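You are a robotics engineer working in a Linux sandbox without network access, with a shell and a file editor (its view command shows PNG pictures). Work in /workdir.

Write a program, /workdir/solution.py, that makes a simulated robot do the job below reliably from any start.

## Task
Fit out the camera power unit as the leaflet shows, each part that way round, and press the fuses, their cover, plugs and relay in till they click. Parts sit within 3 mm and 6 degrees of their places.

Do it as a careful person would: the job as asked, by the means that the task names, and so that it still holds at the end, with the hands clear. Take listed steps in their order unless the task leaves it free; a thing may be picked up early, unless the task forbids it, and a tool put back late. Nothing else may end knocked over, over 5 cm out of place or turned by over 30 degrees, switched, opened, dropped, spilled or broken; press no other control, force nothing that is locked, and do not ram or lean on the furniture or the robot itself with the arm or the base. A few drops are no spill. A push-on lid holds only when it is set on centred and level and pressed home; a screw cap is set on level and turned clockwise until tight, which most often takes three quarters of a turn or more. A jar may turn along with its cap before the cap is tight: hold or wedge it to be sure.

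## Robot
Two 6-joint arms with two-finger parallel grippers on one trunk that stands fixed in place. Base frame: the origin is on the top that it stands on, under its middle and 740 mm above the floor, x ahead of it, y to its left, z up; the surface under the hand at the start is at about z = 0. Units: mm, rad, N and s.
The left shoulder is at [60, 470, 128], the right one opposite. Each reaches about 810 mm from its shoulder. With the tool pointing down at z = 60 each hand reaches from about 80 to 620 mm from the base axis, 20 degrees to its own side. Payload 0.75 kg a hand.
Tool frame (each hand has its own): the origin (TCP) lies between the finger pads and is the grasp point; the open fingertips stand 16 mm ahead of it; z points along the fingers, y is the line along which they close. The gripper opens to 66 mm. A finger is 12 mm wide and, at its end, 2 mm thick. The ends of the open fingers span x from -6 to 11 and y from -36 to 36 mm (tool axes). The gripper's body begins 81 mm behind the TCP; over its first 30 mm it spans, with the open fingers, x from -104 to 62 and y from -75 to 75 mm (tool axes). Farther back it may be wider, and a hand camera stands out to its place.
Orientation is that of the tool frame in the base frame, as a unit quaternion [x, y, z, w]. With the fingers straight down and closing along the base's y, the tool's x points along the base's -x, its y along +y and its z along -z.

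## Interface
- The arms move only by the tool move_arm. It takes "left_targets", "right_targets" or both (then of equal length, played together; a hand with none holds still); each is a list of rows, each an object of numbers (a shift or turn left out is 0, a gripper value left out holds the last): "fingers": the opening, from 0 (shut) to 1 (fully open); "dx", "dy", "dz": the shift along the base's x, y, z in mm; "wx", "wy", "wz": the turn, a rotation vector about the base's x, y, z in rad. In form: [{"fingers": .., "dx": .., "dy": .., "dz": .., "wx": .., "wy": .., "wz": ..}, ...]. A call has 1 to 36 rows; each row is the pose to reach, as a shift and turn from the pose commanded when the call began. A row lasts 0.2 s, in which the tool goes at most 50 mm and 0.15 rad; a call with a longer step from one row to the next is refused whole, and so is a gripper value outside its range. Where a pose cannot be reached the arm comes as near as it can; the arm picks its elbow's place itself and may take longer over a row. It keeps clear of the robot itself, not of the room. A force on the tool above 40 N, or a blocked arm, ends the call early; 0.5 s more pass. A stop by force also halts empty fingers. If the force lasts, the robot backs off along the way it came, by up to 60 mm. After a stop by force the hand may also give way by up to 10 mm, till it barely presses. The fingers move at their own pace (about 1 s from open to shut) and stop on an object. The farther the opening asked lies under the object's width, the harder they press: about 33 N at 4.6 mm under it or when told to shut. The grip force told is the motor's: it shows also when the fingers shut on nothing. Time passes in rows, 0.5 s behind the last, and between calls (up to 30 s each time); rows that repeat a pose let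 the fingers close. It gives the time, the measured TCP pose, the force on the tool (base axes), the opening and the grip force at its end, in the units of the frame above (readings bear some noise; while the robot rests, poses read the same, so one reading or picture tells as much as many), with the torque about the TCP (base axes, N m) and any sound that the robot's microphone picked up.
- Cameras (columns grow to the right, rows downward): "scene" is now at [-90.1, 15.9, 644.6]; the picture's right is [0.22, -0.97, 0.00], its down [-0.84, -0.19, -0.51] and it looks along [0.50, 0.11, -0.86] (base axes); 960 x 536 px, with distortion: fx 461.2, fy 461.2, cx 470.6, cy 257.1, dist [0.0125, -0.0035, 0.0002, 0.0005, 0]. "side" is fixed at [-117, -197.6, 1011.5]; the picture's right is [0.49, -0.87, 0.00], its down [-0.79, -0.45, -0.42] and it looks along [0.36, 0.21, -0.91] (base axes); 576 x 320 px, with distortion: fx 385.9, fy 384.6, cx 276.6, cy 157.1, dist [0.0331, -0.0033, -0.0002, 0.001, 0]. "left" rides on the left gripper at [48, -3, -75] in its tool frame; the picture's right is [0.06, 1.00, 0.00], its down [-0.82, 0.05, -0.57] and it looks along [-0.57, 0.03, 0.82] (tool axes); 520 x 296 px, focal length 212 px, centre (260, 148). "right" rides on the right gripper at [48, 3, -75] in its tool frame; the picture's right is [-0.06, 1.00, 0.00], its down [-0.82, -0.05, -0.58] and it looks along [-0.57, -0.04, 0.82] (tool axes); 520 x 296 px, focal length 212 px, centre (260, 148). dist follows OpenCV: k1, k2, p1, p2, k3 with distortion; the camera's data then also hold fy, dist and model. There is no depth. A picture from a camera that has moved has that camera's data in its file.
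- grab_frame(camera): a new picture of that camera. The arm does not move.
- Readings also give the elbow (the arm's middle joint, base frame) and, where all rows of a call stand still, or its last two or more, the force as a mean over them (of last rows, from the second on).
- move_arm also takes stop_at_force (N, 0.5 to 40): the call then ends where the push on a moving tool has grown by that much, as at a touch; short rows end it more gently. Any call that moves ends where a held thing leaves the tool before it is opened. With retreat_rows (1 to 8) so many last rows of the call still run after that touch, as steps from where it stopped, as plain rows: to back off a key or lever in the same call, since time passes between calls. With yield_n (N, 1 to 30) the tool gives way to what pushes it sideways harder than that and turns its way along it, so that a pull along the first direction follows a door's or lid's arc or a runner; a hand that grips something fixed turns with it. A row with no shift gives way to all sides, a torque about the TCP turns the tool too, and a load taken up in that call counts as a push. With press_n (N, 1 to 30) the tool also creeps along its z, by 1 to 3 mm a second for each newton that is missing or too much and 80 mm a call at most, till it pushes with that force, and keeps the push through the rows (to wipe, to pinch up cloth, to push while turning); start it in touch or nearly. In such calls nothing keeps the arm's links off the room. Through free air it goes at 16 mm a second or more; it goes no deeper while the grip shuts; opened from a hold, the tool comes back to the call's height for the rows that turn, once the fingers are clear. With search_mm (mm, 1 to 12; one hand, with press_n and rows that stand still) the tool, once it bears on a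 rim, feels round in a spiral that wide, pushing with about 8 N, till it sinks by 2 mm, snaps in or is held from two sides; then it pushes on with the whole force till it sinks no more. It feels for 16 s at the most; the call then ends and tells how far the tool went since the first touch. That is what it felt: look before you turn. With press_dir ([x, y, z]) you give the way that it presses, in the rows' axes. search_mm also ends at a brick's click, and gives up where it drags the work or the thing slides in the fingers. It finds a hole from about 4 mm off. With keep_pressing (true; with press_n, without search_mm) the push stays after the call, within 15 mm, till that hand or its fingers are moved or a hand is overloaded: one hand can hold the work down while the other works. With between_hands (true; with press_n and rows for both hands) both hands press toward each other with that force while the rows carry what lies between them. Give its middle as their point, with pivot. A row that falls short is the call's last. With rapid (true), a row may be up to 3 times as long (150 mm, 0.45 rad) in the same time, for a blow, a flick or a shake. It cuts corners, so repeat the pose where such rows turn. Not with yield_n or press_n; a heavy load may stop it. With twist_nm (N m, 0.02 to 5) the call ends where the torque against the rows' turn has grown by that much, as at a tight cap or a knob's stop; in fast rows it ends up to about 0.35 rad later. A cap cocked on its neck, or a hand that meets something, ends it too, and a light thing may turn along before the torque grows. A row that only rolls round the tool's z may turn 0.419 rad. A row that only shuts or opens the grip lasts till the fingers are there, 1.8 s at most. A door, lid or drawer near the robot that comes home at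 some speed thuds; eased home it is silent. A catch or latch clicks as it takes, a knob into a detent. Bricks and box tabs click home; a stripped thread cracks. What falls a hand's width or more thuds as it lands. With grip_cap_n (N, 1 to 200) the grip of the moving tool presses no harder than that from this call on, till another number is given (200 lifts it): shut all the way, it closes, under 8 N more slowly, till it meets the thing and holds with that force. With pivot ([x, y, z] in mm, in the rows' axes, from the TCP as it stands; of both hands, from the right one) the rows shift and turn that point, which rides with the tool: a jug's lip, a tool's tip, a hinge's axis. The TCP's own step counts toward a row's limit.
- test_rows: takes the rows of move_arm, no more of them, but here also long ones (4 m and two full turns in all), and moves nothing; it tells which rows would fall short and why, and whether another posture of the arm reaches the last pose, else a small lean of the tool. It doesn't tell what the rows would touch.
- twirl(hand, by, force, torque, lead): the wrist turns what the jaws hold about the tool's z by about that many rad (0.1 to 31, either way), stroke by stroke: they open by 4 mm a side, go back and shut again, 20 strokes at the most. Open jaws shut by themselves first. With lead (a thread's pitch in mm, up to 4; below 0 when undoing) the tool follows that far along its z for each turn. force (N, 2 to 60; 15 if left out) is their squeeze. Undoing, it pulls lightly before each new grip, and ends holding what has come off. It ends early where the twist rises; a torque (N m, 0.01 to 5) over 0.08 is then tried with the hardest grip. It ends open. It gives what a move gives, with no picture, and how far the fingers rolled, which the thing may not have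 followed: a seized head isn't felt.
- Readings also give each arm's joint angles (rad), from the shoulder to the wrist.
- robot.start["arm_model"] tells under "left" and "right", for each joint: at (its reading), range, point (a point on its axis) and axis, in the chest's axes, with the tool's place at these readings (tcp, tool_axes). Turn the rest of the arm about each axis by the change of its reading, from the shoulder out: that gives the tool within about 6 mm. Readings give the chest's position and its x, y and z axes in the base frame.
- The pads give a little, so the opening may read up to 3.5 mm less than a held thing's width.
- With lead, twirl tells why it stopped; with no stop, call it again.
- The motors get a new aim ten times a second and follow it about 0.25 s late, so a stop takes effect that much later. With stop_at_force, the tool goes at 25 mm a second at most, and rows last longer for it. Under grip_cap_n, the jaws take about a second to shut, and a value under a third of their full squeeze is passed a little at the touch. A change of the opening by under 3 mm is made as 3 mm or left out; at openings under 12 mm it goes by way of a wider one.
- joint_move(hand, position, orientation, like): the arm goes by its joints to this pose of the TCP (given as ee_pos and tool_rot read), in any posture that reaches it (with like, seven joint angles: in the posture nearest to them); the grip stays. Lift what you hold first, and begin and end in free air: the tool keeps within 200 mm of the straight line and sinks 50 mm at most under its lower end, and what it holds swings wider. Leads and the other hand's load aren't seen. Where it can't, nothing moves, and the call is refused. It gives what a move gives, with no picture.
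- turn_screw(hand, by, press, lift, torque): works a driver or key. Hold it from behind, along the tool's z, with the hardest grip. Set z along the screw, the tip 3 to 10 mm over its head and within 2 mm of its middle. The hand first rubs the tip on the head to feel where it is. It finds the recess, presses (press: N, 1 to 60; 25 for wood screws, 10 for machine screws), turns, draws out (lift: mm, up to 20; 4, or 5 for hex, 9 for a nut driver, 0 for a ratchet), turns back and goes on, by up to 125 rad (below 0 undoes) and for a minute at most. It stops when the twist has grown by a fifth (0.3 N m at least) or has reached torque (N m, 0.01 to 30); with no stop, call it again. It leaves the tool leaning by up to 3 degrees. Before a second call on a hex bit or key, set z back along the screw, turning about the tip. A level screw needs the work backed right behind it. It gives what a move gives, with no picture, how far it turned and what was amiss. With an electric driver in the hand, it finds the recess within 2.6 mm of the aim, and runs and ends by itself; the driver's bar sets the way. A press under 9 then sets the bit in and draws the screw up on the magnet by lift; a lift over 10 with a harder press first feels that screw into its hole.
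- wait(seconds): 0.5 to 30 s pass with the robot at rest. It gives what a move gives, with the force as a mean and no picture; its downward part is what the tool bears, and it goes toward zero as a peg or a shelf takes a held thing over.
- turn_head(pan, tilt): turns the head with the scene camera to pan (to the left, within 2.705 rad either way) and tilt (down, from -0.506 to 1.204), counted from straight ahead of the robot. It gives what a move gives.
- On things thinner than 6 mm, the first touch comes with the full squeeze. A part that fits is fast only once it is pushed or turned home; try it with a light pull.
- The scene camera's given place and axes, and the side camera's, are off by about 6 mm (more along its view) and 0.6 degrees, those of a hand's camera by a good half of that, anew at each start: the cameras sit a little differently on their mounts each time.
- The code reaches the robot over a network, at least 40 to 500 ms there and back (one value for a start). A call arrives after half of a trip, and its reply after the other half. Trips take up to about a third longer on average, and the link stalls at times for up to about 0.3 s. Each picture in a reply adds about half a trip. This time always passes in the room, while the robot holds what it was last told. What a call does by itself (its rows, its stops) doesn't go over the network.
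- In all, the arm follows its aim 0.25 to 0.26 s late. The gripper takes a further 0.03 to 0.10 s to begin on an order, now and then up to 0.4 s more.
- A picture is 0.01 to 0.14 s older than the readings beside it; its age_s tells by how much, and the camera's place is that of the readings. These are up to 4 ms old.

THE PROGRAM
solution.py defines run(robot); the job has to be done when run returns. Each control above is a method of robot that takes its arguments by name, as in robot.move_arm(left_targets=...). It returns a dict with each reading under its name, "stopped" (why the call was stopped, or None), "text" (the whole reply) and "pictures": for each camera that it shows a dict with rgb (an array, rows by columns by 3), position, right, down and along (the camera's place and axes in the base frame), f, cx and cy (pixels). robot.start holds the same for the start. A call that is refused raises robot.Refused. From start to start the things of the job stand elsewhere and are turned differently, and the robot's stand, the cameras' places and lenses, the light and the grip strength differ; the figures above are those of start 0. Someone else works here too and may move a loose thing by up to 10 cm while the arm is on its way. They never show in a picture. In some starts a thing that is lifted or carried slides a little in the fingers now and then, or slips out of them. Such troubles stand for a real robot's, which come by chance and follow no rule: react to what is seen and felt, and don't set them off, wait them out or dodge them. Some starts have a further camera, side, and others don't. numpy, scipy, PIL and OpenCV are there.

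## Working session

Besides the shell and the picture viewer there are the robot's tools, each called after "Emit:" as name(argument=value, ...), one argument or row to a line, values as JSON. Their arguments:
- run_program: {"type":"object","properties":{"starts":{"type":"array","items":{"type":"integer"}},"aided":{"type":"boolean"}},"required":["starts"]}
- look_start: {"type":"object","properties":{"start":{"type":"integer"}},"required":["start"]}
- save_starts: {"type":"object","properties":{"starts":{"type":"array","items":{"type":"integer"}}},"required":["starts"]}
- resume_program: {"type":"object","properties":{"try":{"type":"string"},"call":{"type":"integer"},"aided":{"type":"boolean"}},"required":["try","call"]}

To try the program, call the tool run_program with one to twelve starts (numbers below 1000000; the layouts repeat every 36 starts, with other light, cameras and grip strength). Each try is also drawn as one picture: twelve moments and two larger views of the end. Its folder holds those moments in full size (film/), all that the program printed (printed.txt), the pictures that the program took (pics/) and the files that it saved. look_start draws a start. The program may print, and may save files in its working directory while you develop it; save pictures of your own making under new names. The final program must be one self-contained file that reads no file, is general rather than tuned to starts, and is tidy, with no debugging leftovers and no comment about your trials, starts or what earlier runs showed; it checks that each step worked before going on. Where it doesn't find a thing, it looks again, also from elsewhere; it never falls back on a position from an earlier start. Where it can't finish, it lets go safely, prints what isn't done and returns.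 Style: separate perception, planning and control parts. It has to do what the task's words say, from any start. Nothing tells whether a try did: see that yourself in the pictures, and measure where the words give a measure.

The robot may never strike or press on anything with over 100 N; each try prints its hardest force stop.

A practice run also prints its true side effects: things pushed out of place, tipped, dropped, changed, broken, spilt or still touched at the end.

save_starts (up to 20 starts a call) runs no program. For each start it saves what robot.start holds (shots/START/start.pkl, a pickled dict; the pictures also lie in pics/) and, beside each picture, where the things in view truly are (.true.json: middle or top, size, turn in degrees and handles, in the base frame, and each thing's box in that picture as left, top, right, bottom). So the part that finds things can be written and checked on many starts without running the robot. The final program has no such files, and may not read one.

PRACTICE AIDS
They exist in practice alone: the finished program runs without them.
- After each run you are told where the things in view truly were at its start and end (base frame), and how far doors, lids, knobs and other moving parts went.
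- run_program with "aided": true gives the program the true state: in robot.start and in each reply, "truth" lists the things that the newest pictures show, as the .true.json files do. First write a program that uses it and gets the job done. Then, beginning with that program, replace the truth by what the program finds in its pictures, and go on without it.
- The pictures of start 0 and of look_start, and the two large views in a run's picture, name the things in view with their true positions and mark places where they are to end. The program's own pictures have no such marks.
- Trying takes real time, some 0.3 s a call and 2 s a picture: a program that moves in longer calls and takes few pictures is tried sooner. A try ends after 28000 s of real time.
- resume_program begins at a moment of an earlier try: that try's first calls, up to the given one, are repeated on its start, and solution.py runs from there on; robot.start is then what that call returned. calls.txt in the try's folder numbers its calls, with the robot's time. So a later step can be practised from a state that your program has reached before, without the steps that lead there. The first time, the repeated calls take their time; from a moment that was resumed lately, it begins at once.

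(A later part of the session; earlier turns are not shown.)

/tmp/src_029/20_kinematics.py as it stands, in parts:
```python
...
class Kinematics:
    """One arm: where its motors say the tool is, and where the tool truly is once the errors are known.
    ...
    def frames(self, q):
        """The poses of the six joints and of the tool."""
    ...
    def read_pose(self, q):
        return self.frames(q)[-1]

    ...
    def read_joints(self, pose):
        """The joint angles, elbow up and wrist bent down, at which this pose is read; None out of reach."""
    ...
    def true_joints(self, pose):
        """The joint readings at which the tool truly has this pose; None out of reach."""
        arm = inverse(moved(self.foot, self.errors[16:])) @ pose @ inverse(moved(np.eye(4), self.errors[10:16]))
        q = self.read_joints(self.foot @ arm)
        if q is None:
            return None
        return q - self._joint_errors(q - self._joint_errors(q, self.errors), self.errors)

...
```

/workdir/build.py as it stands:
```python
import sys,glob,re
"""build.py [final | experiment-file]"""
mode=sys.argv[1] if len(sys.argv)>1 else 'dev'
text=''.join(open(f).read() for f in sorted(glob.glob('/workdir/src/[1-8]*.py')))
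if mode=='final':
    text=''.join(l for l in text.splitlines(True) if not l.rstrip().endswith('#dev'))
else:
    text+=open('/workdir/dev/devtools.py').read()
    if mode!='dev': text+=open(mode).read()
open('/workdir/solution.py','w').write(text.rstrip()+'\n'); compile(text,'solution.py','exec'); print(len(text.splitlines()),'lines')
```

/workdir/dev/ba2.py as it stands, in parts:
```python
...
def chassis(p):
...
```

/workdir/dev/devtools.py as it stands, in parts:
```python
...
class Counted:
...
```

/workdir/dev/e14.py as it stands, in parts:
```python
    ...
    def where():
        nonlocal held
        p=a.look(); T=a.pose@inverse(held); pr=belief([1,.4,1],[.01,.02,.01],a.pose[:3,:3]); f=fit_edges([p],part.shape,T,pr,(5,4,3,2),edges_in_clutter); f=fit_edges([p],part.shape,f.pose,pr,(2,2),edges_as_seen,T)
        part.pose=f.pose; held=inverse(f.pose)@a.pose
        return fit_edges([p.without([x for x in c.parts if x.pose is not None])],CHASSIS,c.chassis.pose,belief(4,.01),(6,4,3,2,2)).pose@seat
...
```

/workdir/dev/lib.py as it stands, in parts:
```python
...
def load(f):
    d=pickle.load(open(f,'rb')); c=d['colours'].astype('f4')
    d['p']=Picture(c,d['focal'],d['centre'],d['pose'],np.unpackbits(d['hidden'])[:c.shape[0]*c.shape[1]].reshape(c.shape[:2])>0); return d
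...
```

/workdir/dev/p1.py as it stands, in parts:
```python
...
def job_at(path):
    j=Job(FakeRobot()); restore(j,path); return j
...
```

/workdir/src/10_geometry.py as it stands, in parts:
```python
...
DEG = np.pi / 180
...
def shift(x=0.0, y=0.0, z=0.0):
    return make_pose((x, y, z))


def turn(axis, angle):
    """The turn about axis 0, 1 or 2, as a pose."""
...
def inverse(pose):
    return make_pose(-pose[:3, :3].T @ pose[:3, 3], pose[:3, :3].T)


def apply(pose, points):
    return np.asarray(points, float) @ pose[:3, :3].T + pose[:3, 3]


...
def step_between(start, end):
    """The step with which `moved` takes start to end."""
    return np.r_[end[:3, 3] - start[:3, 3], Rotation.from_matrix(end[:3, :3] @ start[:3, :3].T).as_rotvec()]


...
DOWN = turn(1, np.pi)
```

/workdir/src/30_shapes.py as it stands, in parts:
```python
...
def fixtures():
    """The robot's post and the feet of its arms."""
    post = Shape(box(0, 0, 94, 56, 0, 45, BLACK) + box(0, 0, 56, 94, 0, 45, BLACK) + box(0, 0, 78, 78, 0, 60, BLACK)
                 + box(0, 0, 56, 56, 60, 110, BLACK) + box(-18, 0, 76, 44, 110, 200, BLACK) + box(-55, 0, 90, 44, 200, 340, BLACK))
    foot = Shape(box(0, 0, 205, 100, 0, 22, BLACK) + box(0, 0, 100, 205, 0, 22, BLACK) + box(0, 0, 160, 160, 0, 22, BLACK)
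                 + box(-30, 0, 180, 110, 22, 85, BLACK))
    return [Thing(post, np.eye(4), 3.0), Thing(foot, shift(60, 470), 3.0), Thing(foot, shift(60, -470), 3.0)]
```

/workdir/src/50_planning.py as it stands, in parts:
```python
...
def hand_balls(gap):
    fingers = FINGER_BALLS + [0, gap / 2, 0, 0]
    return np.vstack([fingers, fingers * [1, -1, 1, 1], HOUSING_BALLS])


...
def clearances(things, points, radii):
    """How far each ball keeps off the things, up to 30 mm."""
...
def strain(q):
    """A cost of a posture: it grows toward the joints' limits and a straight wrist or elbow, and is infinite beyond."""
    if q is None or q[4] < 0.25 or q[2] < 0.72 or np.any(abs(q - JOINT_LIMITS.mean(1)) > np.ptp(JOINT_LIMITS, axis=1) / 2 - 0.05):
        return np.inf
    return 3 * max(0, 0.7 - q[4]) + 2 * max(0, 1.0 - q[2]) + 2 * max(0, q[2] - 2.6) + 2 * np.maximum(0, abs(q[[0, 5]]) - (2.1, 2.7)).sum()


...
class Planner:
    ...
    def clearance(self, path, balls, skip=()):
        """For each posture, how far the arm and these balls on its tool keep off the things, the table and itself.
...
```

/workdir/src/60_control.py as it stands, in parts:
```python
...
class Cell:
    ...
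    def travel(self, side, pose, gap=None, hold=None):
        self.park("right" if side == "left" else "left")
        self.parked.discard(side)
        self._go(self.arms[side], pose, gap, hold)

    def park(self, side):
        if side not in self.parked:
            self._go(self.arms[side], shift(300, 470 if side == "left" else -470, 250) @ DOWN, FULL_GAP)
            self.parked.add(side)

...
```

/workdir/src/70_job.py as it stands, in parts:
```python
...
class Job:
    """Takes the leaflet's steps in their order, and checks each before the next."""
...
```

```bash
cd /workdir && cat src/10_geometry.py src/20_kinematics.py src/42_hand.py
```

```text
"""Fits out the camera power unit: supply, battery, fuses, fuse cover, plugs and relay.

The file is made of five parts: geometry and models, perception, planning, control, and the job.
Lengths are in mm and angles in rad; a pose is a 4 x 4 matrix, in the base frame unless said otherwise.
"""
from contextlib import suppress
from dataclasses import dataclass, field

import cv2
import numpy as np
from scipy.optimize import least_squares
from scipy.spatial.transform import Rotation

cv2.setNumThreads(1)
DEG = np.pi / 180


# ======================================================================================
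# Geometry and models
# ======================================================================================

def make_pose(position=(0, 0, 0), rotation=None):
    pose = np.eye(4)
    pose[:3, 3] = position
    if rotation is not None:
        pose[:3, :3] = rotation
    return pose


def shift(x=0.0, y=0.0, z=0.0):
    return make_pose((x, y, z))


def turn(axis, angle):
    """The turn about axis 0, 1 or 2, as a pose."""
    pose, (i, j) = np.eye(4), ((axis + 1) % 3, (axis + 2) % 3)
    pose[i, i] = pose[j, j] = np.cos(angle)
    pose[j, i] = np.sin(angle)
    pose[i, j] = -pose[j, i]
    return pose


def inverse(pose):
    return make_pose(-pose[:3, :3].T @ pose[:3, 3], pose[:3, :3].T)


def apply(pose, points):
    return np.asarray(points, float) @ pose[:3, :3].T + pose[:3, 3]


def moved(pose, step):
    """The pose after a shift and a turn about its own origin, both in base axes."""
    return make_pose(pose[:3, 3] + step[:3], cv2.Rodrigues(np.array(step[3:], float))[0] @ pose[:3, :3])


def step_between(start, end):
    """The step with which `moved` takes start to end."""
    return np.r_[end[:3, 3] - start[:3, 3], Rotation.from_matrix(end[:3, :3] @ start[:3, :3].T).as_rotvec()]


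def heading(vector):
    return np.arctan2(vector[1], vector[0])


def unit(vector):
    return vector / np.maximum(np.linalg.norm(vector, axis=-1, keepdims=True), 1e-9)


def skew(v):
    return np.array([[0, -v[2], v[1]], [v[2], 0, -v[0]], [-v[1], v[0], 0]])


def belief(shifts, turns, axes=np.eye(3)):
    """The information matrix of a pose that is known to these deviations along and about the axes."""
    frame = np.kron(np.eye(2), axes)
    return frame @ np.diag(1 / np.r_[np.ones(3) * shifts, np.ones(3) * turns] ** 2) @ frame.T


def held_at(information, lever):
    """The information about a pose, given that about a point which lies at this lever from its origin."""
    carry = np.eye(6)
    carry[:3, 3:] = -skew(lever)
    return carry.T @ information @ carry


def eased(rows):
    return (1 - np.cos(np.linspace(0, np.pi, rows + 1)[1:])) / 2


DOWN = turn(1, np.pi)


JOINT_LIMITS = np.array([[-3.05, 3.05], [-1.8, 1.22], [0.035, 3.1], [-3.05, 3.05], [-1.83, 2.19], [-3.05, 3.05]])
UPPER_ARM, FOREARM, HAND = np.array([59.55, 0.0, 300.0]), 300.0, 199.74
FLANGE = turn(1, np.pi / 2)
STIFFNESS = np.array([147.0, 240.0, 290.0, 72.0, 105.0, 9.0])
FULL_GAP, WIDEST = 66.0, 58.0


class Kinematics:
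    """One arm: where its motors say the tool is, and where the tool truly is once the errors are known.

    The errors are six joint offsets, the give of four joints under gravity, a step of the
    tool on the wrist and a step of the arm's foot.
    """

    ERROR_SIZES = np.r_[0.03, 0.03, 0.03, 0.06, 0.05, 0.06, 0.001, 0.002, 0.008, 0.008,
                        0.6, 0.6, 0.8, 0.006, 0.006, 0.006, 1.0, 1.0, 1.0, 0.002, 0.002, 0.002]
    USUAL_ERRORS = np.r_[np.zeros(6), 0.0, -0.002, -0.007, -0.005, np.zeros(12)]

    def __init__(self, side):
        self.sign = -1 if side == "left" else 1
        self.foot = shift(60.0, -470.0 * self.sign, 127.9)
        along, right = unit(np.array([-0.575, -0.0342 * self.sign, 0.8175])), np.array([-0.06 * self.sign, 0.998, 0.0])
        right = unit(right - along * (right @ along))
        self.read_mount = make_pose((48.0, 2.8 * self.sign, -74.9 + 0.6 * (self.sign > 0)),
                                    np.c_[right, np.cross(along, right), along])
        self.mount = self.read_mount
        self.errors = self.USUAL_ERRORS

    def note_camera(self, tool, place):
        """Takes in how far the camera's given place stands out along its view."""
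        out = apply(inverse(tool @ self.read_mount), place)[2]
        self.mount = self.read_mount = self.read_mount @ shift(z=out * (abs(out) > 1))

    def frames(self, q):
        """The poses of the six joints and of the tool."""
        steps = (turn(2, self.sign * q[0]), turn(1, q[1]), shift(*UPPER_ARM) @ turn(1, q[2] - np.pi / 2),
                 shift(FOREARM) @ turn(0, self.sign * q[3]), turn(1, q[4]), turn(0, self.sign * q[5]),
                 shift(HAND) @ FLANGE)
        frames = [self.foot @ steps[0]]
        for step in steps[1:]:
            frames.append(frames[-1] @ step)
        return frames

    def read_pose(self, q):
        return self.frames(q)[-1]

    def jacobian(self, q):
        frames = np.array(self.frames(q))
        axes = frames[range(6), :3, (2, 1, 1, 0, 1, 0)] * np.array([self.sign, 1, 1, self.sign, 1, self.sign])[:, None]
        return np.c_[np.cross(axes, frames[6, :3, 3] - frames[:6, :3, 3]), axes].T

    def push_slopes(self, q, point):
        """How far a point of the tool moves with each joint; turned over, the joints' torques for a force there."""
        slopes = self.jacobian(q)
        return slopes[:3] + np.cross(slopes[3:].T, self.read_pose(q)[:3, :3] @ point).T

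    def read_joints(self, pose):
        """The joint angles, elbow up and wrist bent down, at which this pose is read; None out of reach."""
        wrist = pose[:3, 3] - HAND * pose[:3, 2] - self.foot[:3, 3]
        reach, upper, crook = np.linalg.norm(wrist), np.linalg.norm(UPPER_ARM), np.arctan2(UPPER_ARM[0], UPPER_ARM[2])
        if not 20 < reach < upper + FOREARM:
            return None
        shoulder = np.arccos(wrist[2] / reach) - crook
        shoulder -= np.arccos((upper ** 2 + reach ** 2 - FOREARM ** 2) / (2 * upper * reach))
        elbow = np.pi + crook - np.arccos((upper ** 2 + FOREARM ** 2 - reach ** 2) / (2 * upper * FOREARM))
        hand = (turn(2, heading(wrist)) @ turn(1, shoulder + elbow - np.pi / 2)).T @ pose @ FLANGE.T
        return np.array([self.sign * heading(wrist), shoulder, elbow, self.sign * np.arctan2(hand[1, 0], -hand[2, 0]),
                         np.arccos(np.clip(hand[0, 0], -1, 1)), self.sign * np.arctan2(hand[0, 1], hand[0, 2])])

    @staticmethod
    def weight_torques(q):
        """About what gravity puts on each joint, in N m."""
        slope = q[1] + q[2] - np.pi / 2
        to_elbow, to_wrist = 0.3 * np.sin(q[1]) + 0.06 * np.cos(q[1]), 0.3 * np.cos(slope)
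        hand = 0.79 * (np.cos(slope) * np.cos(q[4]) - np.sin(slope) * np.cos(q[3]) * np.sin(q[4]))
        roll = -0.79 * np.cos(slope) * np.sin(q[3]) * np.sin(q[4])
        pitch = 0.79 * (np.cos(slope) * np.cos(q[3]) * np.cos(q[4]) - np.sin(slope) * np.sin(q[4]))
        return np.array([0.0, 23.3 * to_elbow + 13.7 * to_wrist + hand, 13.7 * to_wrist + hand, roll, pitch, 0.0])

    def _joint_errors(self, q, errors):
        return errors[:6] + np.r_[0, errors[6:10], 0] * self.weight_torques(q)

    def true_pose(self, q, errors=None):
        errors = self.errors if errors is None else errors
        arm = inverse(self.foot) @ self.read_pose(q + self._joint_errors(q, errors))
        return moved(self.foot, errors[16:]) @ arm @ moved(np.eye(4), errors[10:16])

    def true_joints(self, pose):
        """The joint readings at which the tool truly has this pose; None out of reach."""
        arm = inverse(moved(self.foot, self.errors[16:])) @ pose @ inverse(moved(np.eye(4), self.errors[10:16]))
        q = self.read_joints(self.foot @ arm)
        if q is None:
            return None
        return q - self._joint_errors(q - self._joint_errors(q, self.errors), self.errors)

    def move_foot(self, change):
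        self.errors = np.r_[self.errors[:16], step_between(self.foot, change @ moved(self.foot, self.errors[16:]))]

FINGER_OUTLINE = np.array([[-18.0, 4.6, -30.0], [-1.4, -0.05, 15.0], [8.6, 0.2, 15.8], [15.3, 17.6, -20.0]])
FINGER_BULK = (np.array([[-27.0, 7.0, -55.0], [18.0, 24.0, -36.0], [22.0, 5.0, -36.0], [20.0, 30.0, -55.0]]),
               np.array([[x, y, z] for x, z in ((23.0, -38.0), (30.0, -52.0), (-27.0, -55.0), (10.0, -70.0)) for y in (7, 36)]))


def both_fingers(points, gap):
    return [(points + [0, gap / 2, 0]) * [1, side, 1] for side in (-1, 1)]


def finger_edges(picture, gap, pose):
    points, tangents, sides = [], [], []
    for side, outline in zip((-1, 1), both_fingers(FINGER_OUTLINE, gap)):
        for start, end, shares in zip(outline, outline[1:], (np.linspace(0.1, 0.93, 14), np.linspace(0.25, 0.75, 6),
                                                              np.linspace(0.06, 0.9, 14))):
            points += [start + (end - start) * share for share in shares]
            tangents += [unit(end - start)] * len(shares)
            sides += [side] * len(shares)
    points = np.array(points)
    tangents = picture.project(apply(pose, points + tangents))[0] - picture.project(apply(pose, points))[0]
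    normals = unit(tangents[:, ::-1] * [1, -1]) * np.array(sides)[:, None]
    return Edges(points, normals, tangents, np.tile([90.0, 0, 0], (len(points), 1)))


def find_mount(pictures, gap, read_mount):
    """Where the camera sits on the tool, from the open fingers, which stand still while all else blurs away."""
    still = Picture(np.mean([picture.colours for picture in pictures], axis=0), pictures[0].focal, pictures[0].centre, read_mount)
    steps = np.mgrid[-14:15, -10:11, -12:13:3].reshape(3, -1).T @ read_mount[:3, :3].T
    edges = finger_edges(still, gap, np.eye(4))
    pixels = still.project(edges.points + steps[:, None])[0]
    rise = still.sample(pixels + 3 * edges.normals)[..., 0] - still.sample(pixels - 3 * edges.normals)[..., 0]
    start = shift(*steps[np.tanh(rise / 25).sum(1).argmax()])
    fit = fit_edges([still], gap, start, belief(6, 0.006), (8, 5, 3, 3), expect=finger_edges)
    return inverse(fit.pose) @ read_mount if fit.share > 0.6 else read_mount


def finger_mask(picture, mount, gap):
    mask = np.zeros(picture.hidden.shape, "u1")
    own = Picture(picture.colours, picture.focal, picture.centre, mount)
    for piece in (np.r_[FINGER_OUTLINE, FINGER_BULK[0]], FINGER_BULK[1]):
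        for points in both_fingers(piece, gap):
            cv2.fillConvexPoly(mask, cv2.convexHull(np.round(own.project(points)[0]).astype("i4")), 1)
    return cv2.dilate(mask, np.ones((5, 5))) > 0


def solve_errors(kinematics, sightings, chassis):
    """The arm's errors and the chassis' pose that explain (joints, chassis from the camera, its spread) best."""
    def misses(unknown):
        errors, place = kinematics.USUAL_ERRORS + unknown[3:] * kinematics.ERROR_SIZES, place_of(unknown)
        return np.array([weigh @ step_between(place, kinematics.true_pose(q, errors) @ kinematics.mount @ seen)
                         for q, seen, weigh in sightings])

    def place_of(unknown):
        return moved(chassis, np.r_[unknown[:2] * 12, 0, 0, 0, unknown[2] * 0.03])

    def robust(unknown):
        each = misses(unknown)
        sizes = np.sum(each ** 2, axis=1, keepdims=True) + 1e-9
        return np.r_[(each * np.sqrt(20 * np.log1p(sizes / 20) / sizes)).ravel(), unknown]

    start = np.r_[np.zeros(3), (kinematics.errors - kinematics.USUAL_ERRORS) / kinematics.ERROR_SIZES]
    start = least_squares(lambda unknown: np.r_[misses(unknown).ravel(), unknown], start, method="lm", max_nfev=80).x
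    best = least_squares(robust, start, method="lm", max_nfev=160).x
    return kinematics.USUAL_ERRORS + best[3:] * kinematics.ERROR_SIZES, place_of(best), np.linalg.norm(misses(best), axis=1)


def sighting(picture, fit):
    """The chassis from the camera, and the weights of a miss: the fit's own spread and that of the arm."""
    lever = np.eye(6)
    lever[:3, 3:] = -skew(fit.pose[:3, 3] - picture.pose[:3, 3])
    spread = 3 * np.linalg.inv(fit.information + belief(30, 0.2)) + lever @ np.linalg.inv(belief(0.3, 0.0015)) @ lever.T
    return inverse(picture.pose) @ fit.pose, np.linalg.cholesky(np.linalg.inv(spread)).T


def calibrate(kinematics, shots, gap, chassis, covering):
    """Finds the camera's mount and the arm's errors from (joints, picture) pairs; gives the chassis' pose or None."""
    kinematics.mount = find_mount([picture for _, picture in shots], gap, kinematics.read_mount)
    kept = []
    for reach, rolls in ((42, np.linspace(-0.12, 0.12, 9)), (9, (0.0,)), (0, (0.0,))):
        sightings = []
        for q, picture in shots:
            picture.pose = kinematics.true_pose(q) @ kinematics.mount
            picture.hidden = finger_mask(picture, kinematics.mount, gap) | picture.mask_of(covering, 3 + reach // 6)
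            start = slide_edges(picture, CHASSIS, chassis, reach, rolls)
            fit = fit_edges([picture], CHASSIS, start, belief(15, 0.08), (9, 6, 4, 3, 2, 2) if reach > 9 else (4, 3, 2, 2))
            if fit.share > 0.6 and fit.count > 80:
                sightings.append((q, *sighting(picture, fit)))
        if not sightings:
            return None
        kinematics.errors, chassis, misses = solve_errors(kinematics, sightings, chassis)
        kept = misses[misses < 6]
        trace("calibration", reach, misses.round(1))  #dev
        if len(kept) == len(shots):
            break
    return chassis if len(kept) >= max(3, 0.65 * len(shots)) else None
```

```bash
cd /workdir && cat dev/devtools.py | head -150; cat dev/e30.py; cat dev/tr.sh
```

```text
import pickle,time,os,builtins
np.set_printoptions(precision=1,suppress=True,linewidth=220)
_T0=time.time(); _N=[0]; _R=[None]; D=np.array([1,1,1,57,57,57]); STATE=None
def trace(*a):
    with open('trace.txt','a') as f: print('%4d %4d %3d'%(time.time()-_T0,_R[0].n if _R[0] else 0,_N[0]),*[round(float(x),2) if isinstance(x,(float,np.floating)) else x for x in a],file=f)
def keep(name,picture=None,items=(),**more):
    _N[0]+=1; os.makedirs('keep',exist_ok=True); d=dict(more,truth=_R[0].truth)
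    if picture is not None: d.update(colours=picture.colours.astype('f2'),focal=picture.focal,centre=picture.centre,pose=picture.pose,hidden=np.packbits(picture.hidden),items=list(items))
    pickle.dump(d,open('keep/%03d_%s.pkl'%(_N[0],name.replace(' ','_')),'wb')); return _N[0]
def trace_text(reply):
    odd=[l for l in reply.get('text','').splitlines() if not l.startswith(('clock','left_','right_','chest','head pan','stops so far','hardest press','left joints allow','right joints allow','taken'))]
    if odd: trace('TEXT',' | '.join(odd).replace('; the commanded pose is now the measured one','')[:300])
class Counted:
    def __init__(s,robot): s._r=robot; s.n=0; s.start=robot.start if not STATE else dict(robot.start,pictures={h:dict(position=apply(make_pose(robot.start[h+'_ee_pos'],Rotation.from_quat(robot.start[h+'_tool_rot']).as_matrix()),Kinematics(h).read_mount[:3,3])) for h in ('left','right')}); s.Refused=robot.Refused; s.truth=None; s.chassis=[]; _R[0]=s
    def __getattr__(s,name):
        f=getattr(s._r,name)
        def g(*a,**k):
            s.n+=1; r=f(*a,**k)
            if name=='grab_frame':
                s.truth=r.get('truth'); s.chassis=[t for t in s.truth or [] if t['name']=='power unit chassis'] or s.chassis
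            return r
        return g
NAMES={'supply':'supply module','battery':'backup battery','plug':'output plug','relay':'blue relay'}
def truth_note(job,part):
    T=_R[0].truth
    if not T: return ''
    ch=[t for t in T if t['name']=='power unit chassis']; ts=[t for t in T if t['name']==NAMES.get(part.kind.name,part.kind.name)]
    if not ts or not ch: return ''
    C=shift(*ch[0]['centre'][:2])@turn(2,ch[0]['yaw']*DEG+np.pi/2); want=apply(C@part.seat,part.shape.centre)
    t=min(ts,key=lambda t:np.linalg.norm(np.array(t['centre'])-want)); return 'TRUE %s y%d t%d'%((np.array(t['centre'])-want).round(1),t['yaw'],t.get('tilt',0))
def _pack(t): return ({id(STAND):'stand',id(LEAFLET):'leaflet'}.get(id(t.shape)) or [(l,h,(60,60,60)) for l,h in zip(t.shape.low,t.shape.high)],t.pose,t.doubt)
def _unpack(b,T,u): return Thing(STAND if b=='stand' else LEAFLET if b=='leaflet' else Shape(b,50),T,u)
def checkpoint(name,job):
    c,s=job.cell,job.scene; n=_R[0].n; os.makedirs('keep',exist_ok=True)
    d=dict(n=n,N=_N[0],arms={h:dict(errors=a.kinematics.errors,mount=a.kinematics.mount,rm=a.kinematics.read_mount,fs=a.friction.state.copy(),fd=a.friction.doubt.copy(),aim=a.aim,sure=a.sure,sounds=list(a.sounds)) for h,a in c.arms.items()},
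           cal=set(c.calibrated),parked=set(c.parked),chassis=s.chassis.pose,step=s.camera_step,tones=None if s.first_tones is None else s.first_tones.astype('f2'),
           parts=[(p.pose,p.doubt,p.seat,p.seated,p.done,p.last_seen,p.clicked,p.tumbled) for p in s.parts],scenery=[_pack(t) for t in s.scenery],clutter=[_pack(t) for t in s.clutter])
    h=job.hold; d['hold']=h and (h.arm.side,s.parts.index(h.part),(h.grip.pose,h.grip.width,h.grip.depth,h.grip.cost,h.grip.up),h.origin,h.grasp,h.tool)
    pickle.dump(d,open('keep/state_%d.pkl'%n,'wb')); trace('CHECKPOINT',n,name)
def restore(job,path):
    d=pickle.load(open(path,'rb')); c,s=job.cell,job.scene; s.chassis.pose=d['chassis']; c.calibrated,c.parked=d['cal'],d['parked']; s.camera_step=d['step']
    s.first_tones=None if d['tones'] is None else d['tones'].astype('f4')
    for h,x in d['arms'].items():
        a=c.arms[h]; a.kinematics.errors,a.kinematics.mount,a.friction.state,a.friction.doubt,a.aim,a.sure,a.sounds=x['errors'],x['mount'],x['fs'],x['fd'],x['aim'],x['sure'],x['sounds']; a.kinematics.read_mount=x.get('rm',a.kinematics.read_mount)
    for p,x in zip(s.parts,d['parts']): p.pose,p.doubt,p.seat,p.seated,p.done,p.last_seen,p.clicked,p.tumbled=(*x,False)[:8]
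    s.scenery=[_unpack(*x) for x in d['scenery']]; s.clutter=[_unpack(*x) for x in d['clutter']]
    h=d.get('hold'); job.hold=h and Hold(c.arms[h[0]],s.parts[h[1]],Grip(*h[2]),*h[3:])
    return d
def resumed(job):
    if STATE: d=restore(job,STATE); _R[0].n=d['n']; _N[0]=d['N']
    return job

def judge(robot):
    robot.turn_head(pan=0.1,tilt=0.98); T=robot.grab_frame(camera='scene').get('truth')
    if not T: return
    pickle.dump(T,open('keep/end.pkl','wb'))
    if not robot.chassis: return
    ch=robot.chassis[0]; C=shift(*ch['centre'][:2])@turn(2,ch['yaw']*DEG+np.pi/2); bad=[]
    for p in parts_in_order():
        want=apply(C@p.seat,p.shape.centre); ts=[t for t in T if t['name']==NAMES.get(p.kind.name,p.kind.name)]
        if not ts: bad.append(p.kind.name+' unseen'); continue
        t=min(ts,key=lambda t:np.linalg.norm(np.array(t['centre'])-want)); off=np.array(t['centre'])-want
        yaw=t['yaw']-ch['yaw']; span=360/p.kind.ways_round; yaw=(yaw+span/2)%span-span/2
        if np.linalg.norm(off[:2])>2.5 or abs(off[2])>1.6 or t.get('tilt',0)>4 or abs(yaw)>4: bad.append('%s %s y%d t%d'%(p.kind.name,off.round(0),yaw,t.get('tilt',0)))
    trace('VERDICT','GOOD' if not bad else 'BAD %d: '%len(bad)+'; '.join(bad[:3]))
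import os
_S=int(os.getcwd().split('_start')[-1])
def run(robot):
    robot=Counted(robot); job=Job(robot); rng=np.random.default_rng(_S); sc=job.scene; drops=[]
    real=job.insert; secure=job.secure
    first={0:0,1:2,2:2,3:7}[_S%4]
    order=list(range(12)) if first else [0,1,11,7,2,8,3]
    def drop():
        hold=job.hold; part=hold.part; arm=job.left; pl=job.cell.planners['left']; C=sc.chassis.pose
        way=best_seat(pl,part,C,hold.tool,hold.grip.width)[0] or 0
        goal=shift(z=part.kind.rim+14)@seats_of(part,C)[way]@hold.tool
        balls=np.vstack([hand_balls(arm.gap),load_balls(part.shape,hold.tool)])
        path=pl.route(arm.q,goal,balls,12,24,[part]) or []
        far=lambda c: all(np.linalg.norm((c-d)[:2])>r+part.shape.size.max()/2+8 for d,r in drops)
        cs=[apply(arm.kinematics.true_pose(q)@inverse(hold.tool),part.shape.centre) for q in path]
        ok=[i for i,c in enumerate(cs) if np.all(abs(apply(inverse(C),c)[:2])<(100,125)) and far(c) and np.linalg.norm((c-cs[-1])[:2])>6]
        if ok and rng.random()<0.6: arm.follow(path[:rng.choice(ok)+1])
        else:
            for k in range(200):
                c=apply(C,[rng.uniform(-95,95 if part.kind.small else 60),rng.uniform(-120,120),0])
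                T=shift(*c[:2],55)@turn(2,rng.normal(0,.5))@turn(0,rng.normal(0,.3)*part.kind.small)@make_pose(rotation=(goal@inverse(hold.tool))[:3,:3])@hold.tool
                while pl.posture(T) is not None and pl.clearance([pl.posture(T)],balls,[part])[0]<12 and T[2,3]<160: T=shift(z=8)@T
                if far(c) and pl.posture(T) is not None and T[2,3]<160: break
            job.cell.travel('left',T,None,hold)
        at=apply(hold.pose,part.shape.centre); arm.set_gap(min(66,hold.grip.width+14)); job.hold=None; arm.rise(30)
        part.seated=part.done=True; part.pose=shift(0,0,-300)
        job.cell.survey(); n0=_N[0]
        ts=[t for t in robot.truth if t['name']==NAMES.get(part.kind.name,part.kind.name) and all(np.linalg.norm(np.array(t['centre'])[:2]-d[:2])>12 for d,r in drops)]
        ch=robot.chassis[0]; CT=shift(*ch['centre'][:2])@turn(2,ch['yaw']*DEG+np.pi/2); F=sc.chassis.pose@inverse(CT)
        t=min(ts,key=lambda t:np.linalg.norm(apply(F,t['centre'])-at),default=None)
        if t is None: trace('DROP unseen'); sc.first_tones=None; return
        c=apply(F,t['centre']); drops.append((c,part.shape.size.max()/2))
        part.pose=shift(*c)@turn(2,t['yaw']*DEG)@shift(*-part.shape.centre); pics=[]; aim=c+rng.normal(0,5,3)
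        trace('DROP',part.kind.name,apply(inverse(CT),t['centre']),'tilt',t['tilt'],'from',at)
        sc.first_tones=None
        try:
            for k in range(3): pics.append(job.cell.view('left',aim,145 if part.kind.small else 205,pics,[part]))
        except Trouble: pass
        for p in pics: keep('fallen '+part.kind.name,p,[(part.kind.name,part.pose)],chassis=sc.chassis.pose,frame=F,true=t,survey=n0,at=at,aim=aim,seated=[(q.kind.name,q.pose) for q in sc.parts[:first]])
    for i in order:
        part=sc.parts[i]
        job.insert,job.secure=(real,secure) if i<first else (drop,lambda part:None)
        if not job.attempt(job.fit,part) and i<first: break
    job.finish()
#!/bin/bash
# tr.sh dir [from-line] [lines] [width]
tail -n +${2:-1} $1/trace.txt | head -n ${3:-1000} | sed 's/np.float64//g; s/  */ /g; s/\[ /[/g; s/ \]/]/g; s/-0\.\([] ]\)/0\1/g; s/\([0-9]\)\.\([] ]\)/\1\2/g' | cut -c1-${4:-190}
```

```bash
cd /workdir && for s in 20 18; do echo == $s; dev/tr.sh runs/030_start$s 1 4000 330 | grep -B3 -A2 "robot's body" | head -30; done
```

```text
== 20
 79 32 2 located supply left score 0.45 lead 0.18 tint 0.62 0.9 730 [204.6 360.5 18.3] [0 0 1] was [204.4 362 16.8]
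 80 32 4 pick supply left cost 0.8 gap 65.4 depth 18.0 width 51.4 [0 -0.3 -1] 
 88 35 4 above 0.92 [-0.7 -0.7 -1.3 -0.1 0.6 -0.1] ev 0.69
 90 37 5 TEXT left hand out of reach, approached as far as the arm can: row 2 (row 2: the arm would meet the robot's body; short by 3.0 mm and 0.0 rad)
 90 37 5 TROUBLE the hand met something on its way down
 98 42 6 chassis from the head 0.95 342 [0 0 0 0 0 0]
--
 162 48 7 located supply left score 0.43 lead 0.14 tint 0.71 0.87 812 [203.7 360.1 17.6] [0 0 1] was [206.3 362 16.8]
 162 48 9 pick supply left cost 0.8 gap 65.4 depth 18.0 width 51.4 [0 -0.3 -1] 
 172 51 9 above 0.85 [0.1 0.2 -0.9 -0.4 0.5 -0.1] ev 0.63
 174 53 10 TEXT left hand out of reach, approached as far as the arm can: row 2 (row 2: the arm would meet the robot's body; short by 6.0 mm and 0.0 rad)
 174 53 10 TROUBLE the hand met something on its way down
 183 58 11 chassis from the head 0.95 344 [0 0 0 0 0 0]
== 18
 146 31 2 located supply left score 0.54 lead 0.29 tint 0.35 0.93 980 [124.8 292.5 16.6] [0 0 1] was [127.5 294.1 16.8]
 147 31 4 pick supply left cost 1.28 gap 65.4 depth 18.0 width 51.4 [-0.4 -0.3 -0.9] 
 159 34 4 above 0.77 [0.7 -0.2 0 0.1 0.1 0.1] ev 0.61
 162 37 5 TEXT left hand out of reach, approached as far as the arm can: row 1 (row 1: the arm would meet the robot's body; short by 3.0 mm and 0.0 rad)
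 162 37 5 TROUBLE the hand met something on its way down
 170 42 6 chassis from the head 0.95 379 [0 0 0 0 0 0]
```

```bash
cd /workdir && cat dev/p1.py dev/lib.py dev/kv.py; grep -l "robot's body" runs/0*/trace.txt | tr '\n' ' '; grep -h "out of reach" runs/02[5-9]*/trace.txt runs/030*/trace.txt | sed 's/.*row [0-9]*: //' | cut -c1-60 | sed 's/short by.*//' | sort | uniq -c; head -50 runs/030_start20/calls.txt | tail -18 | cut -c1-260
```

```text
from lib import *
exec(open('/workdir/dev/devtools.py').read().split('def _pack')[1].join(['def _pack','']).split('def resumed')[0])
class FakeRobot:
    Refused=RuntimeError
    def __init__(s,n=0): s.start=pickle.load(open('/workdir/shots/%d/start.pkl'%n,'rb'))
def job_at(path):
    j=Job(FakeRobot()); restore(j,path); return j
if __name__=='__main__':
    print(sorted(glob.glob('runs/023_start5/keep/state*')))
    j=job_at('runs/023_start5/keep/state_123.pkl' if len(sys.argv)<2 else sys.argv[1]); part=j.scene.parts[2]
    d=load(sorted(glob.glob('runs/023_start5/keep/*look_purple*'))[3]); part.pose=d['items'][0][1]
    st=j.scene.stand()[0]; print('stand',st.pose[:3,3],heading(st.pose[:3,0])*57,st.doubt,'part in stand',(inverse(st.pose)@part.pose).round(2))
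    for t in j.scene.things([part]): 
        dd=t.shape.distances(apply(inverse(t.pose),[part.centre]))[0]
        if dd<40: print('near',t.shape.size,t.centre,t.doubt,dd)
    for side in ('left','right'):
        pl=j.cell.planners[side]
        for g in grips_on(part.kind,part.pose):
            if pl.posture(part.pose@g.pose) is not None: 
                r=opening_for(pl,part,part.pose,g)
                if r[1]>-4.5: print(side,g.width,round(g.depth,1),round(g.cost,2),g.fitting,np.round(r,1))
    cv2.imwrite('view/a.png',zoomed(d['p'],part.centre,110,[(STAND,st.pose),(part.shape,part.pose)],300))
import glob,pickle,sys,os,time,json
sys.path.insert(0,'/workdir/dev'); sys.path.insert(0,'/workdir')
from mont import mont
import numpy as np; VERBOSE=[True]; D=np.array([1,1,1,57,57,57])
def trace(*a):
    if VERBOSE[0]: print(*a)
def keep(*a,**k): pass
for _f in sorted(glob.glob('/workdir/src/[1-8]*.py')): exec(compile(open(_f).read(),_f,'exec'))
np.set_printoptions(precision=2,suppress=True,linewidth=200)
def rgb(p): return np.clip(p.colours@np.linalg.inv(OPPONENT).T,0,255).astype('u1')[:,:,::-1]
def draw(p,items,s=2,mask=False,im=None):
    im=cv2.resize(rgb(p) if im is None else im,None,fx=s,fy=s,interpolation=cv2.INTER_CUBIC)
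    if mask:
        c=cv2.findContours(cv2.resize(p.hidden.astype('u1'),None,fx=s,fy=s),cv2.RETR_LIST,cv2.CHAIN_APPROX_SIMPLE)[0]; cv2.drawContours(im,c,-1,(0,255,255),1)
    for sh,T in items:
        e=edges_as_seen(p,sh,T); uv=p.project(apply(T,e.points))[0]
        for a,b in zip(uv-e.tangents*.6,uv+e.tangents*.6): cv2.line(im,tuple(np.int32(((a+.5)*s-.5)*16)),tuple(np.int32(((b+.5)*s-.5)*16)),(255,0,255),1,cv2.LINE_AA,4)
    return im
def trace_text(r): pass
def shapes():
    d={p.kind.name:p.shape for p in parts_in_order()}; d.update(chassis=CHASSIS,stand=STAND); return d
def load(f):
    d=pickle.load(open(f,'rb')); c=d['colours'].astype('f4')
    d['p']=Picture(c,d['focal'],d['centre'],d['pose'],np.unpackbits(d['hidden'])[:c.shape[0]*c.shape[1]].reshape(c.shape[:2])>0); return d
def zoomed(p,point,span,items=(),half=150,gain=1.0):
    px,depth=p.project(point); z=2*half/(span*p.focal/depth)
    v=Picture(p.colours,p.focal,p.centre,p.pose).crop(px,half,z); v.colours=v.colours*gain; a=rgb(v).copy()
    for sh,T in items:
        e=edges_as_seen(p,sh,T)
        for u in v.project(apply(T,e.points))[0]: cv2.circle(a,tuple(np.int32(np.clip(u,-99,999)*16)),14,(255,0,255),-1,cv2.LINE_AA,4)
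    return a[::-1,::-1].copy()
def rectify(p,T,xr,yr,h,s=6,axes=(0,1,2),step=10):
    X,Y=np.meshgrid(np.arange(xr[0],xr[1],1/s),np.arange(yr[1],yr[0],-1/s)); P=np.zeros(X.shape+(3,)); P[...,axes[0]]=X; P[...,axes[1]]=Y; P[...,axes[2]]=h
    a=rgb(Picture(p.sample(p.project(apply(T,P))[0]),1,0,None)).copy()
    if step:
        for x in range(int(np.ceil(xr[0]/step))*step,int(xr[1]),step): cv2.line(a,(int((x-xr[0])*s),0),(int((x-xr[0])*s),8),(255,0,255),1); cv2.putText(a,str(x),(int((x-xr[0])*s)-8,a.shape[0]-3),0,.35,(255,0,255))
        for y in range(int(np.ceil(yr[0]/step))*step,int(yr[1]),step): cv2.line(a,(0,int((yr[1]-y)*s)),(8,int((yr[1]-y)*s)),(255,0,255),1); cv2.putText(a,str(y),(10,int((yr[1]-y)*s)+4),0,.35,(255,0,255))
    return a
"""kv.py run-dir span(0=whole) cols overlay numbers..."""
from lib import *
S=shapes(); run=sys.argv[1]; span=float(sys.argv[2]); ims=[]; lab=[]
for n in sys.argv[5:]:
    for f in sorted(glob.glob(f'{run}/keep/{int(n):03d}_*' if n.isdigit() else f'{run}/keep/*{n}*')):
        d=load(f); it=[(S[k],T) for k,T in d['items'] if T is not None]; ov=it if sys.argv[4]=='1' else []
        if span: ims.append(zoomed(d['p'],apply(it[0][1],it[0][0].centre),span,ov,120))
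        else: ims.append(draw(d['p'],ov,1.5 if int(sys.argv[3])<3 else 1)[::-1,::-1].copy())
        lab.append(os.path.basename(f)[:-4])
mont(ims,int(sys.argv[3]),1,False,labels=lab)
runs/029_start6/trace.txt runs/030_start18/trace.txt runs/030_start20/trace.txt       6 the arm would meet the robot's body; 
33 109.1 s move_arm
34 114.3 s move_arm
35 114.4 s grab_frame
36 116.3 s move_arm
37 117.3 s move_arm
38 119.1 s move_arm
39 120.0 s joint_move
40 125.5 s move_arm
41 126.6 s turn_head
42 126.7 s grab_frame
43 134.7 s turn_head
44 134.9 s grab_frame
45 147.4 s move_arm
46 147.5 s grab_frame
47 153.0 s move_arm
48 153.1 s grab_frame
49 162.6 s move_arm
50 168.6 s move_arm
```

```bash
cd /workdir && dev/tr.sh runs/029_start6 1 4000 230 | grep -B3 -A1 "robot's body" | head; ls runs/030_start20/keep | head -14 | tr '\n' ' '; cat > dev/r1.py <<'E'
from p1 import *
for run,k in (('030_start20','005'),('030_start18','005')):
    st=sorted(glob.glob(f'runs/{run}/keep/state_*'),key=lambda s:int(s.split('_')[-1][:-4]))
    j=job_at(st[2]); kin=j.left.kinematics
    d=load(glob.glob(f'runs/{run}/keep/{k}_*')[0]); tool=d['pose']@inverse(kin.mount)
    for dz in (0,-10,-20,-32):
        T=shift(z=dz)@tool; q=kin.true_joints(T); fr=kin.frames(q); B=hand_balls(65); H=apply(fr[-1],B[:,:3])
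        sh,el,wr=fr[1][:3,3],fr[2][:3,3],fr[3][:3,3]
        out=[]
        for p in np.linspace(el,sh,8):
            dd=np.linalg.norm(H-p,axis=1)-B[:,3]; out.append(dd.min())
        ax=np.linalg.norm(H[:,:2]-sh[:2],axis=1)-B[:,3]; i=ax.argmin()
        print(run,dz,q,np.round(out),'axis',ax.min().round(),H[i],B[i], 'clear',j.cell.planners['left'].clearance([q],B,j.scene.parts))
    print(tool.round(2))
E
python3 dev/r1.py
```

```text
 389 132 27 located purple fuse right score 0.71 lead 0.07 tint 0.91 1.0 53 [78.2 -81 2.8] [-1 0 0] was [78.4 -81.6 3.4]
 389 132 29 pick purple fuse right cost 1.17 gap 33.0 depth 4.7 width 19.0 [0 0 -1] staged
 395 134 29 above 0.97 [0 0.1 0 0.1 -0.3 0.5] ev 0.51
 398 137 30 TEXT right hand out of reach, approached as far as the arm can: row 1 (row 1: the arm would meet the robot's body; short by 3.0 mm and 0.0 rad)
 398 137 30 TROUBLE the hand met something on its way down
--
 480 155 34 located purple fuse right score 0.71 lead 0.1 tint 0.92 0.96 49 [78.2 -80.9 3.3] [-1 0 0] was [78.3 -81.7 3.2]
 480 155 36 pick purple fuse right cost 1.17 gap 33.0 depth 4.7 width 19.0 [0 0 -1] staged
 491 158 36 above 0.93 [0.1 -0.1 -0.2 0.1 -0.1 0.5] ev 0.56
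 493 161 37 TEXT right hand out of reach, approached as far as the arm can: row 1 (row 1: the arm would meet the robot's body; short by 3.0 mm and 0.0 rad)
001_survey.pkl 002_survey.pkl 003_look_supply.pkl 004_look_supply.pkl 005_above_supply.pkl 006_survey.pkl 007_survey.pkl 008_look_supply.pkl 009_look_supply.pkl 010_above_supply.pkl 011_survey.pkl 012_survey.pkl 013_look_supply.pkl 014_look_supply.pkl 030_start20 0 [ 0.37 -0.51  2.64  0.39  0.97 -1.63] [262. 230. 202. 179. 153. 122. 101.  93.] axis 87.0 [136.46 419.78 167.26] [  22.  -75. -111.    4.] clear [14.28]
030_start20 -10 [ 0.37 -0.48  2.66  0.4   0.92 -1.65] [262. 229. 200. 176. 156. 124. 100.  91.] axis 88.0 [136.54 419.71 157.24] [  22.  -75. -111.    4.] clear [16.99]
030_start20 -20 [ 0.37 -0.45  2.68  0.41  0.87 -1.67] [262. 229. 199. 174. 156. 127. 101.  90.] axis 88.0 [136.64 419.67 147.22] [  22.  -75. -111.    4.] clear [18.52]
030_start20 -32 [ 0.37 -0.41  2.7   0.43  0.81 -1.7 ] [262. 228. 197. 171. 152. 131. 103.  88.] axis 88.0 [136.76 419.65 135.19] [  22.  -75. -111.    4.] clear [14.09]
[[  0.18   0.98  -0.03 203.76]
 [  0.95  -0.18  -0.26 358.94]
 [ -0.26   0.01  -0.96  67.44]
 [  0.     0.     0.     1.  ]]
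030_start18 0 [ 0.66 -0.31  2.59  0.58  1.08  0.94] [262. 232. 205. 183. 151. 126. 113. 109.] axis 108.0 [129.25 381.8  161.06] [   7.33   75.   -111.      4.  ] clear [3.51]
030_start18 -10 [ 0.66 -0.27  2.61  0.59  1.04  0.91] [262. 231. 204. 183. 154. 128. 112. 109.] axis 108.0 [129.3  381.86 151.05] [   7.33   75.   -111.      4.  ] clear [9.22]
030_start18 -20 [ 0.66 -0.24  2.62  0.61  0.99  0.88] [262. 230. 203. 181. 157. 130. 112. 108.] axis 108.0 [129.34 381.92 141.04] [   7.33   75.   -111.      4.  ] clear [15.41]
030_start18 -32 [ 0.66 -0.2   2.64  0.63  0.94  0.84] [262. 230. 202. 179. 162. 133. 114. 108.] axis 108.0 [129.4  382.01 129.03] [   7.33   75.   -111.      4.  ] clear [20.22]
[[ -0.71  -0.57  -0.41 129.78]
 [ -0.49   0.82  -0.28 294.42]
 [  0.5   -0.    -0.87  63.49]
 [  0.     0.     0.     1.  ]]
```

```bash
cd /workdir && cat > dev/e31.py <<'E'
def run(robot):
    robot=Counted(robot); job=Job(robot); job.scene.chassis.pose=shift(300,100); rng=np.random.default_rng(1)
    job.cell.park('right'); arm=job.left; job.cell.travel('left',shift(230,260,200)@DOWN,66); out=[]
    k=0
    while len(out)<450:
        p=[rng.uniform(40,260),rng.uniform(230,470),rng.uniform(0,60)] if len(out)%3 else [rng.uniform(20,170),rng.uniform(-40,170),rng.uniform(0,60)]
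        T=shift(*p)@turn(2,rng.uniform(-np.pi,np.pi))@turn(1,rng.choice([0,0,-15,15,-30,30,40,-50])*DEG)@DOWN
        q=arm.kinematics.read_joints(T)
        if strain(q)==np.inf: continue
        q0=arm.kinematics.read_joints(arm.aim); mid=[arm.kinematics.read_pose(q0+(q-q0)*s) for s in (0.33,0.66)]
        steps=[step_between(arm.aim,shift(z=60)@m) for m in mid]+[step_between(arm.aim,T)]
        if max(np.linalg.norm(s[3:]) for s in steps)>2.9: continue
        rows=[dict(zip(("dx","dy","dz","wx","wy","wz"),s.round(5).tolist())) for s in steps]
        try: r=robot.test_rows(left_targets=rows)
        except robot.Refused as e: out.append((T,'REF '+str(e))); continue
        out.append((T,r['text']))
    pickle.dump(out,open('rows.pkl','wb'))
E
python3 build.py dev/e31.py
```

```text
2375 lines
```

Emit:
run_program(
  starts=[0],
)

```text
start 0: the program ran to its end; ended at 90 s after 454 calls; force stops 0; side effects: none; picture: runs/031_start0/film.png
truly, at the start (base frame, mm): supply module middle [58.0, 185.0, 17.0], turned -68.0 degrees; backup battery middle [425.0, 315.0, 26.0], turned 66.0 degrees; purple fuse middle [262.0, -303.0, 3.0], turned 141.0 degrees; pink fuse middle [158.0, -50.0, 3.0], turned -170.0 degrees; orange fuse middle [231.0, -50.0, 3.0], turned -62.0 degrees; red fuse middle [393.0, -111.0, 3.0], turned -25.0 degrees; output plug middle [449.0, 132.0, 6.0], turned 156.0 degrees; output plug middle [346.0, -159.0, 6.0], turned -103.0 degrees; output plug middle [451.0, 37.0, 6.0], turned -66.0 degrees; output plug middle [437.0, -194.0, 6.0], turned -71.0 degrees; blue relay middle [167.0, 27.0, 14.0], turned 30.0 degrees; fuse cover middle [216.0, 313.0, 14.0], turned -138.0 degrees; fuse stand middle [278.0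, -145.0, 8.0], turned -90.0 degrees; power unit chassis middle [313.0, 100.0, 11.0], turned -90.0 degrees; leaflet middle [594.0, 185.0, 133.0], turned -85.0 degrees; sensor board middle [296.0, -376.0, 23.0], turned -90.0 degrees
truly, at the end (base frame, mm): supply module middle [58.0, 185.0, 17.0], turned -68.0 degrees; backup battery middle [425.0, 315.0, 26.0], turned 66.0 degrees; purple fuse middle [262.0, -303.0, 3.0], turned 141.0 degrees; pink fuse middle [158.0, -50.0, 3.0], turned -170.0 degrees; orange fuse middle [231.0, -50.0, 3.0], turned -62.0 degrees; red fuse middle [393.0, -111.0, 3.0], turned -25.0 degrees; output plug middle [449.0, 132.0, 6.0], turned 156.0 degrees; output plug middle [346.0, -159.0, 6.0], turned -103.0 degrees; output plug middle [451.0, 37.0, 6.0], turned -66.0 degrees; output plug middle [437.0, -194.0, 6.0], turned -71.0 degrees; blue relay middle [167.0, 27.0, 14.0], turned 30.0 degrees; fuse cover middle [216.0, 313.0, 14.0], turned -138.0 degrees; power board middle [296.0, -464.0, 21.0], turned -90.0 degrees; diode ring middle [380.0, -464.0, 19.0], turned -90.0 degrees; sensor board middle [296.0, -376.0, 23.0], turned -90.0 degrees; ribbed parts board middle [338.0, -420.0, 8.0], turned -90.0 degrees
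```

```bash
cd /workdir && cat > dev/r2.py <<'E'
from p1 import *
import re,collections
out=pickle.load(open('runs/031_start0/rows.pkl','rb'))
print(collections.Counter(re.sub(r'[\d.]+','#',t)[:200] for _,t in out).most_common(8))
kin=Kinematics('left'); B=hand_balls(66); fx=fixtures(); rows=[]
for T,t in out:
    if 'row 1' in t or 'row 2' in t or t.startswith('REF'): continue
    q=kin.read_joints(T); fr=kin.frames(q); H=apply(T,B[:,:3]); sh,el,wr=fr[1][:3,3],fr[2][:3,3],fr[3][:3,3]
    ds=(np.linalg.norm(H-sh,axis=1)-B[:,3]).min(); post=clearances(fx[:1],H,B[:,3]).min(); foot=clearances(fx[1:2],H,B[:,3]).min()
    ua=(np.linalg.norm(H[:,None]-np.linspace(el,sh,8)[2:],axis=2).min(1)-B[:,3]).min()
    ax=(np.linalg.norm(H[:,:2]-sh[:2],axis=1)-B[:,3])[H[:,2]<200].min()
    rows.append((T[1,3]>200,'body' in t,ds,post,foot,ua,ax))
R=np.array(rows,float)
for name,sel,cols in (('shoulder',R[:,0]==1,(2,4,5,6)),('post',R[:,0]==0,(3,))):
    for c in cols:
        a=np.sort(R[sel&(R[:,1]==1),c]); b=np.sort(R[sel&(R[:,1]==0),c]); print(name,c,len(a),len(b),'hit top',a[-10:].round(),'free low',b[:10].round())
E
python3 dev/r2.py
```

```text
[('every row is in reach', 247), ("left hand would fall short: row # (row #: the arm would meet the robot's body; short by # mm and # rad; no clear posture reaches the last pose from here)", 121), ('left hand would fall short: row # (row #: joint # at its end (# is at the shoulder); short by # mm and # rad; another posture of the arm reaches the last pose)', 31), ("left hand would fall short: row # (row #: the arm would meet the robot's body; short by # mm and # rad; no clear posture reaches the last pose from here; it does with the tool turned by [#, #, #] rad ", 16), ("left hand would fall short: row # (row #: the arm would meet the robot's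 body; short by # mm and # rad; no clear posture reaches the last pose from here; it does with the tool turned by [-#, #, -#] ra", 9), ("left hand would fall short: row # (row #: the arm would meet the robot's body; short by # mm and # rad; no clear posture reaches the last pose from here; it does with the tool turned by [-#, #, #] rad", 7), ("left hand would fall short: row # (row #: the arm would meet the robot's body; short by # mm and # rad; no clear posture reaches the last pose from here; it does with the tool turned by [#, #, -#] rad", 6), ('left hand would fall short: row # (row #: joint # at its end (# is at the shoulder); short by # mm and # rad; no clear posture reaches the last pose from here; it does with the tool turned by [#, -#, ', 4)]
shoulder 2 125 175 hit top [ 92.  94.  95.  97.  98.  98.  99. 100. 104. 105.] free low [55. 56. 57. 57. 67. 72. 76. 76. 81. 86.]
shoulder 4 125 175 hit top [12. 12. 13. 16. 16. 17. 17. 18. 18. 19.] free low [-4.  4. 10. 11. 11. 11. 12. 14. 15. 15.]
shoulder 5 125 175 hit top [ 92.  92.  94.  94.  95.  98.  98. 100. 104. 105.] free low [55. 56. 57. 57. 67. 72. 76. 76. 81. 82.]
shoulder 6 125 175 hit top [ 86.  86.  88.  90.  91.  92.  97.  98. 100. 100.] free low [41. 49. 53. 57. 66. 72. 72. 75. 77. 80.]
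post 3 41 109 hit top [-16. -15. -14. -13. -13. -12. -11. -10. -10.  -7.] free low [-22. -21. -20. -18. -17. -15. -14. -11. -11. -10.]
```

```bash
cd /workdir && cat >> dev/r2.py <<'E'
data=[(T,'body' in t) for T,t in out if T[1,3]>200 and not ('row 1' in t or 'row 2' in t or t.startswith('REF') or 'joint' in t)]
Hs=[apply(T,B[:,:3])-[60,470,0] for T,_ in data]; y=np.array([h for _,h in data])
from scipy.optimize import differential_evolution
def dist(H,p):
    a=np.maximum(np.maximum(np.linalg.norm(H[:,:2],axis=1)-p[0],0)**2,0); b=np.maximum(H[:,2]-p[1],0)**2
    c=np.maximum(np.linalg.norm(H[:,:2],axis=1)-p[2],0)**2; d=np.maximum(H[:,2]-p[3],0)**2
    return (np.minimum(np.sqrt(a+b),np.sqrt(c+d))-B[:,3]).min()-p[4]
def loss(p): d=np.array([dist(H,p) for H in Hs]); return np.sum(np.where(y,np.clip(d+2,0,20)*2,np.clip(2-d,0,20)))
r=differential_evolution(loss,[(0,140),(0,100),(0,120),(60,220),(0,60)],maxiter=25,popsize=8,seed=0,polish=False); print(r.x,r.fun)
d=np.array([dist(H,r.x) for H in Hs]); print(np.sort(d[y])[-12:].round(),np.sort(d[~y])[:12].round())
def dist2(H,p):
    return (np.minimum(np.linalg.norm(np.maximum(abs(H)-[p[0],p[0],p[1]],0),axis=1),np.linalg.norm(np.maximum(abs(H)-[p[2],p[5],p[3]],0),axis=1))-B[:,3]).min()-p[4]
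dist=dist2
r=differential_evolution(loss,[(0,140),(0,100),(0,120),(60,220),(0,60),(0,120)],maxiter=25,popsize=8,seed=0,polish=False); print(r.x,r.fun)
d=np.array([dist(H,r.x) for H in Hs]); print(np.sort(d[y])[-12:].round(),np.sort(d[~y])[:12].round())
E
python3 dev/r2.py | tail -4
```

```text
[108.48  35.35 106.22  79.4    0.01] 47.55476636820075
[-3. -3. -2. -2. -2. -2. -2. -2. -2. -2.  0.  0.] [-4. -4. -4. -3. -2. -1. -1. -0. -0.  2.  3.  3.]
[45.32 31.24 27.4  82.73 57.73 16.34] 37.6505766930226
[-9. -8. -7. -5. -5. -4. -3. -3. -3. -3. -1.  6.] [-5. -2. -1. -1.  0.  2.  2.  3.  4.  4.  4.  4.]
```

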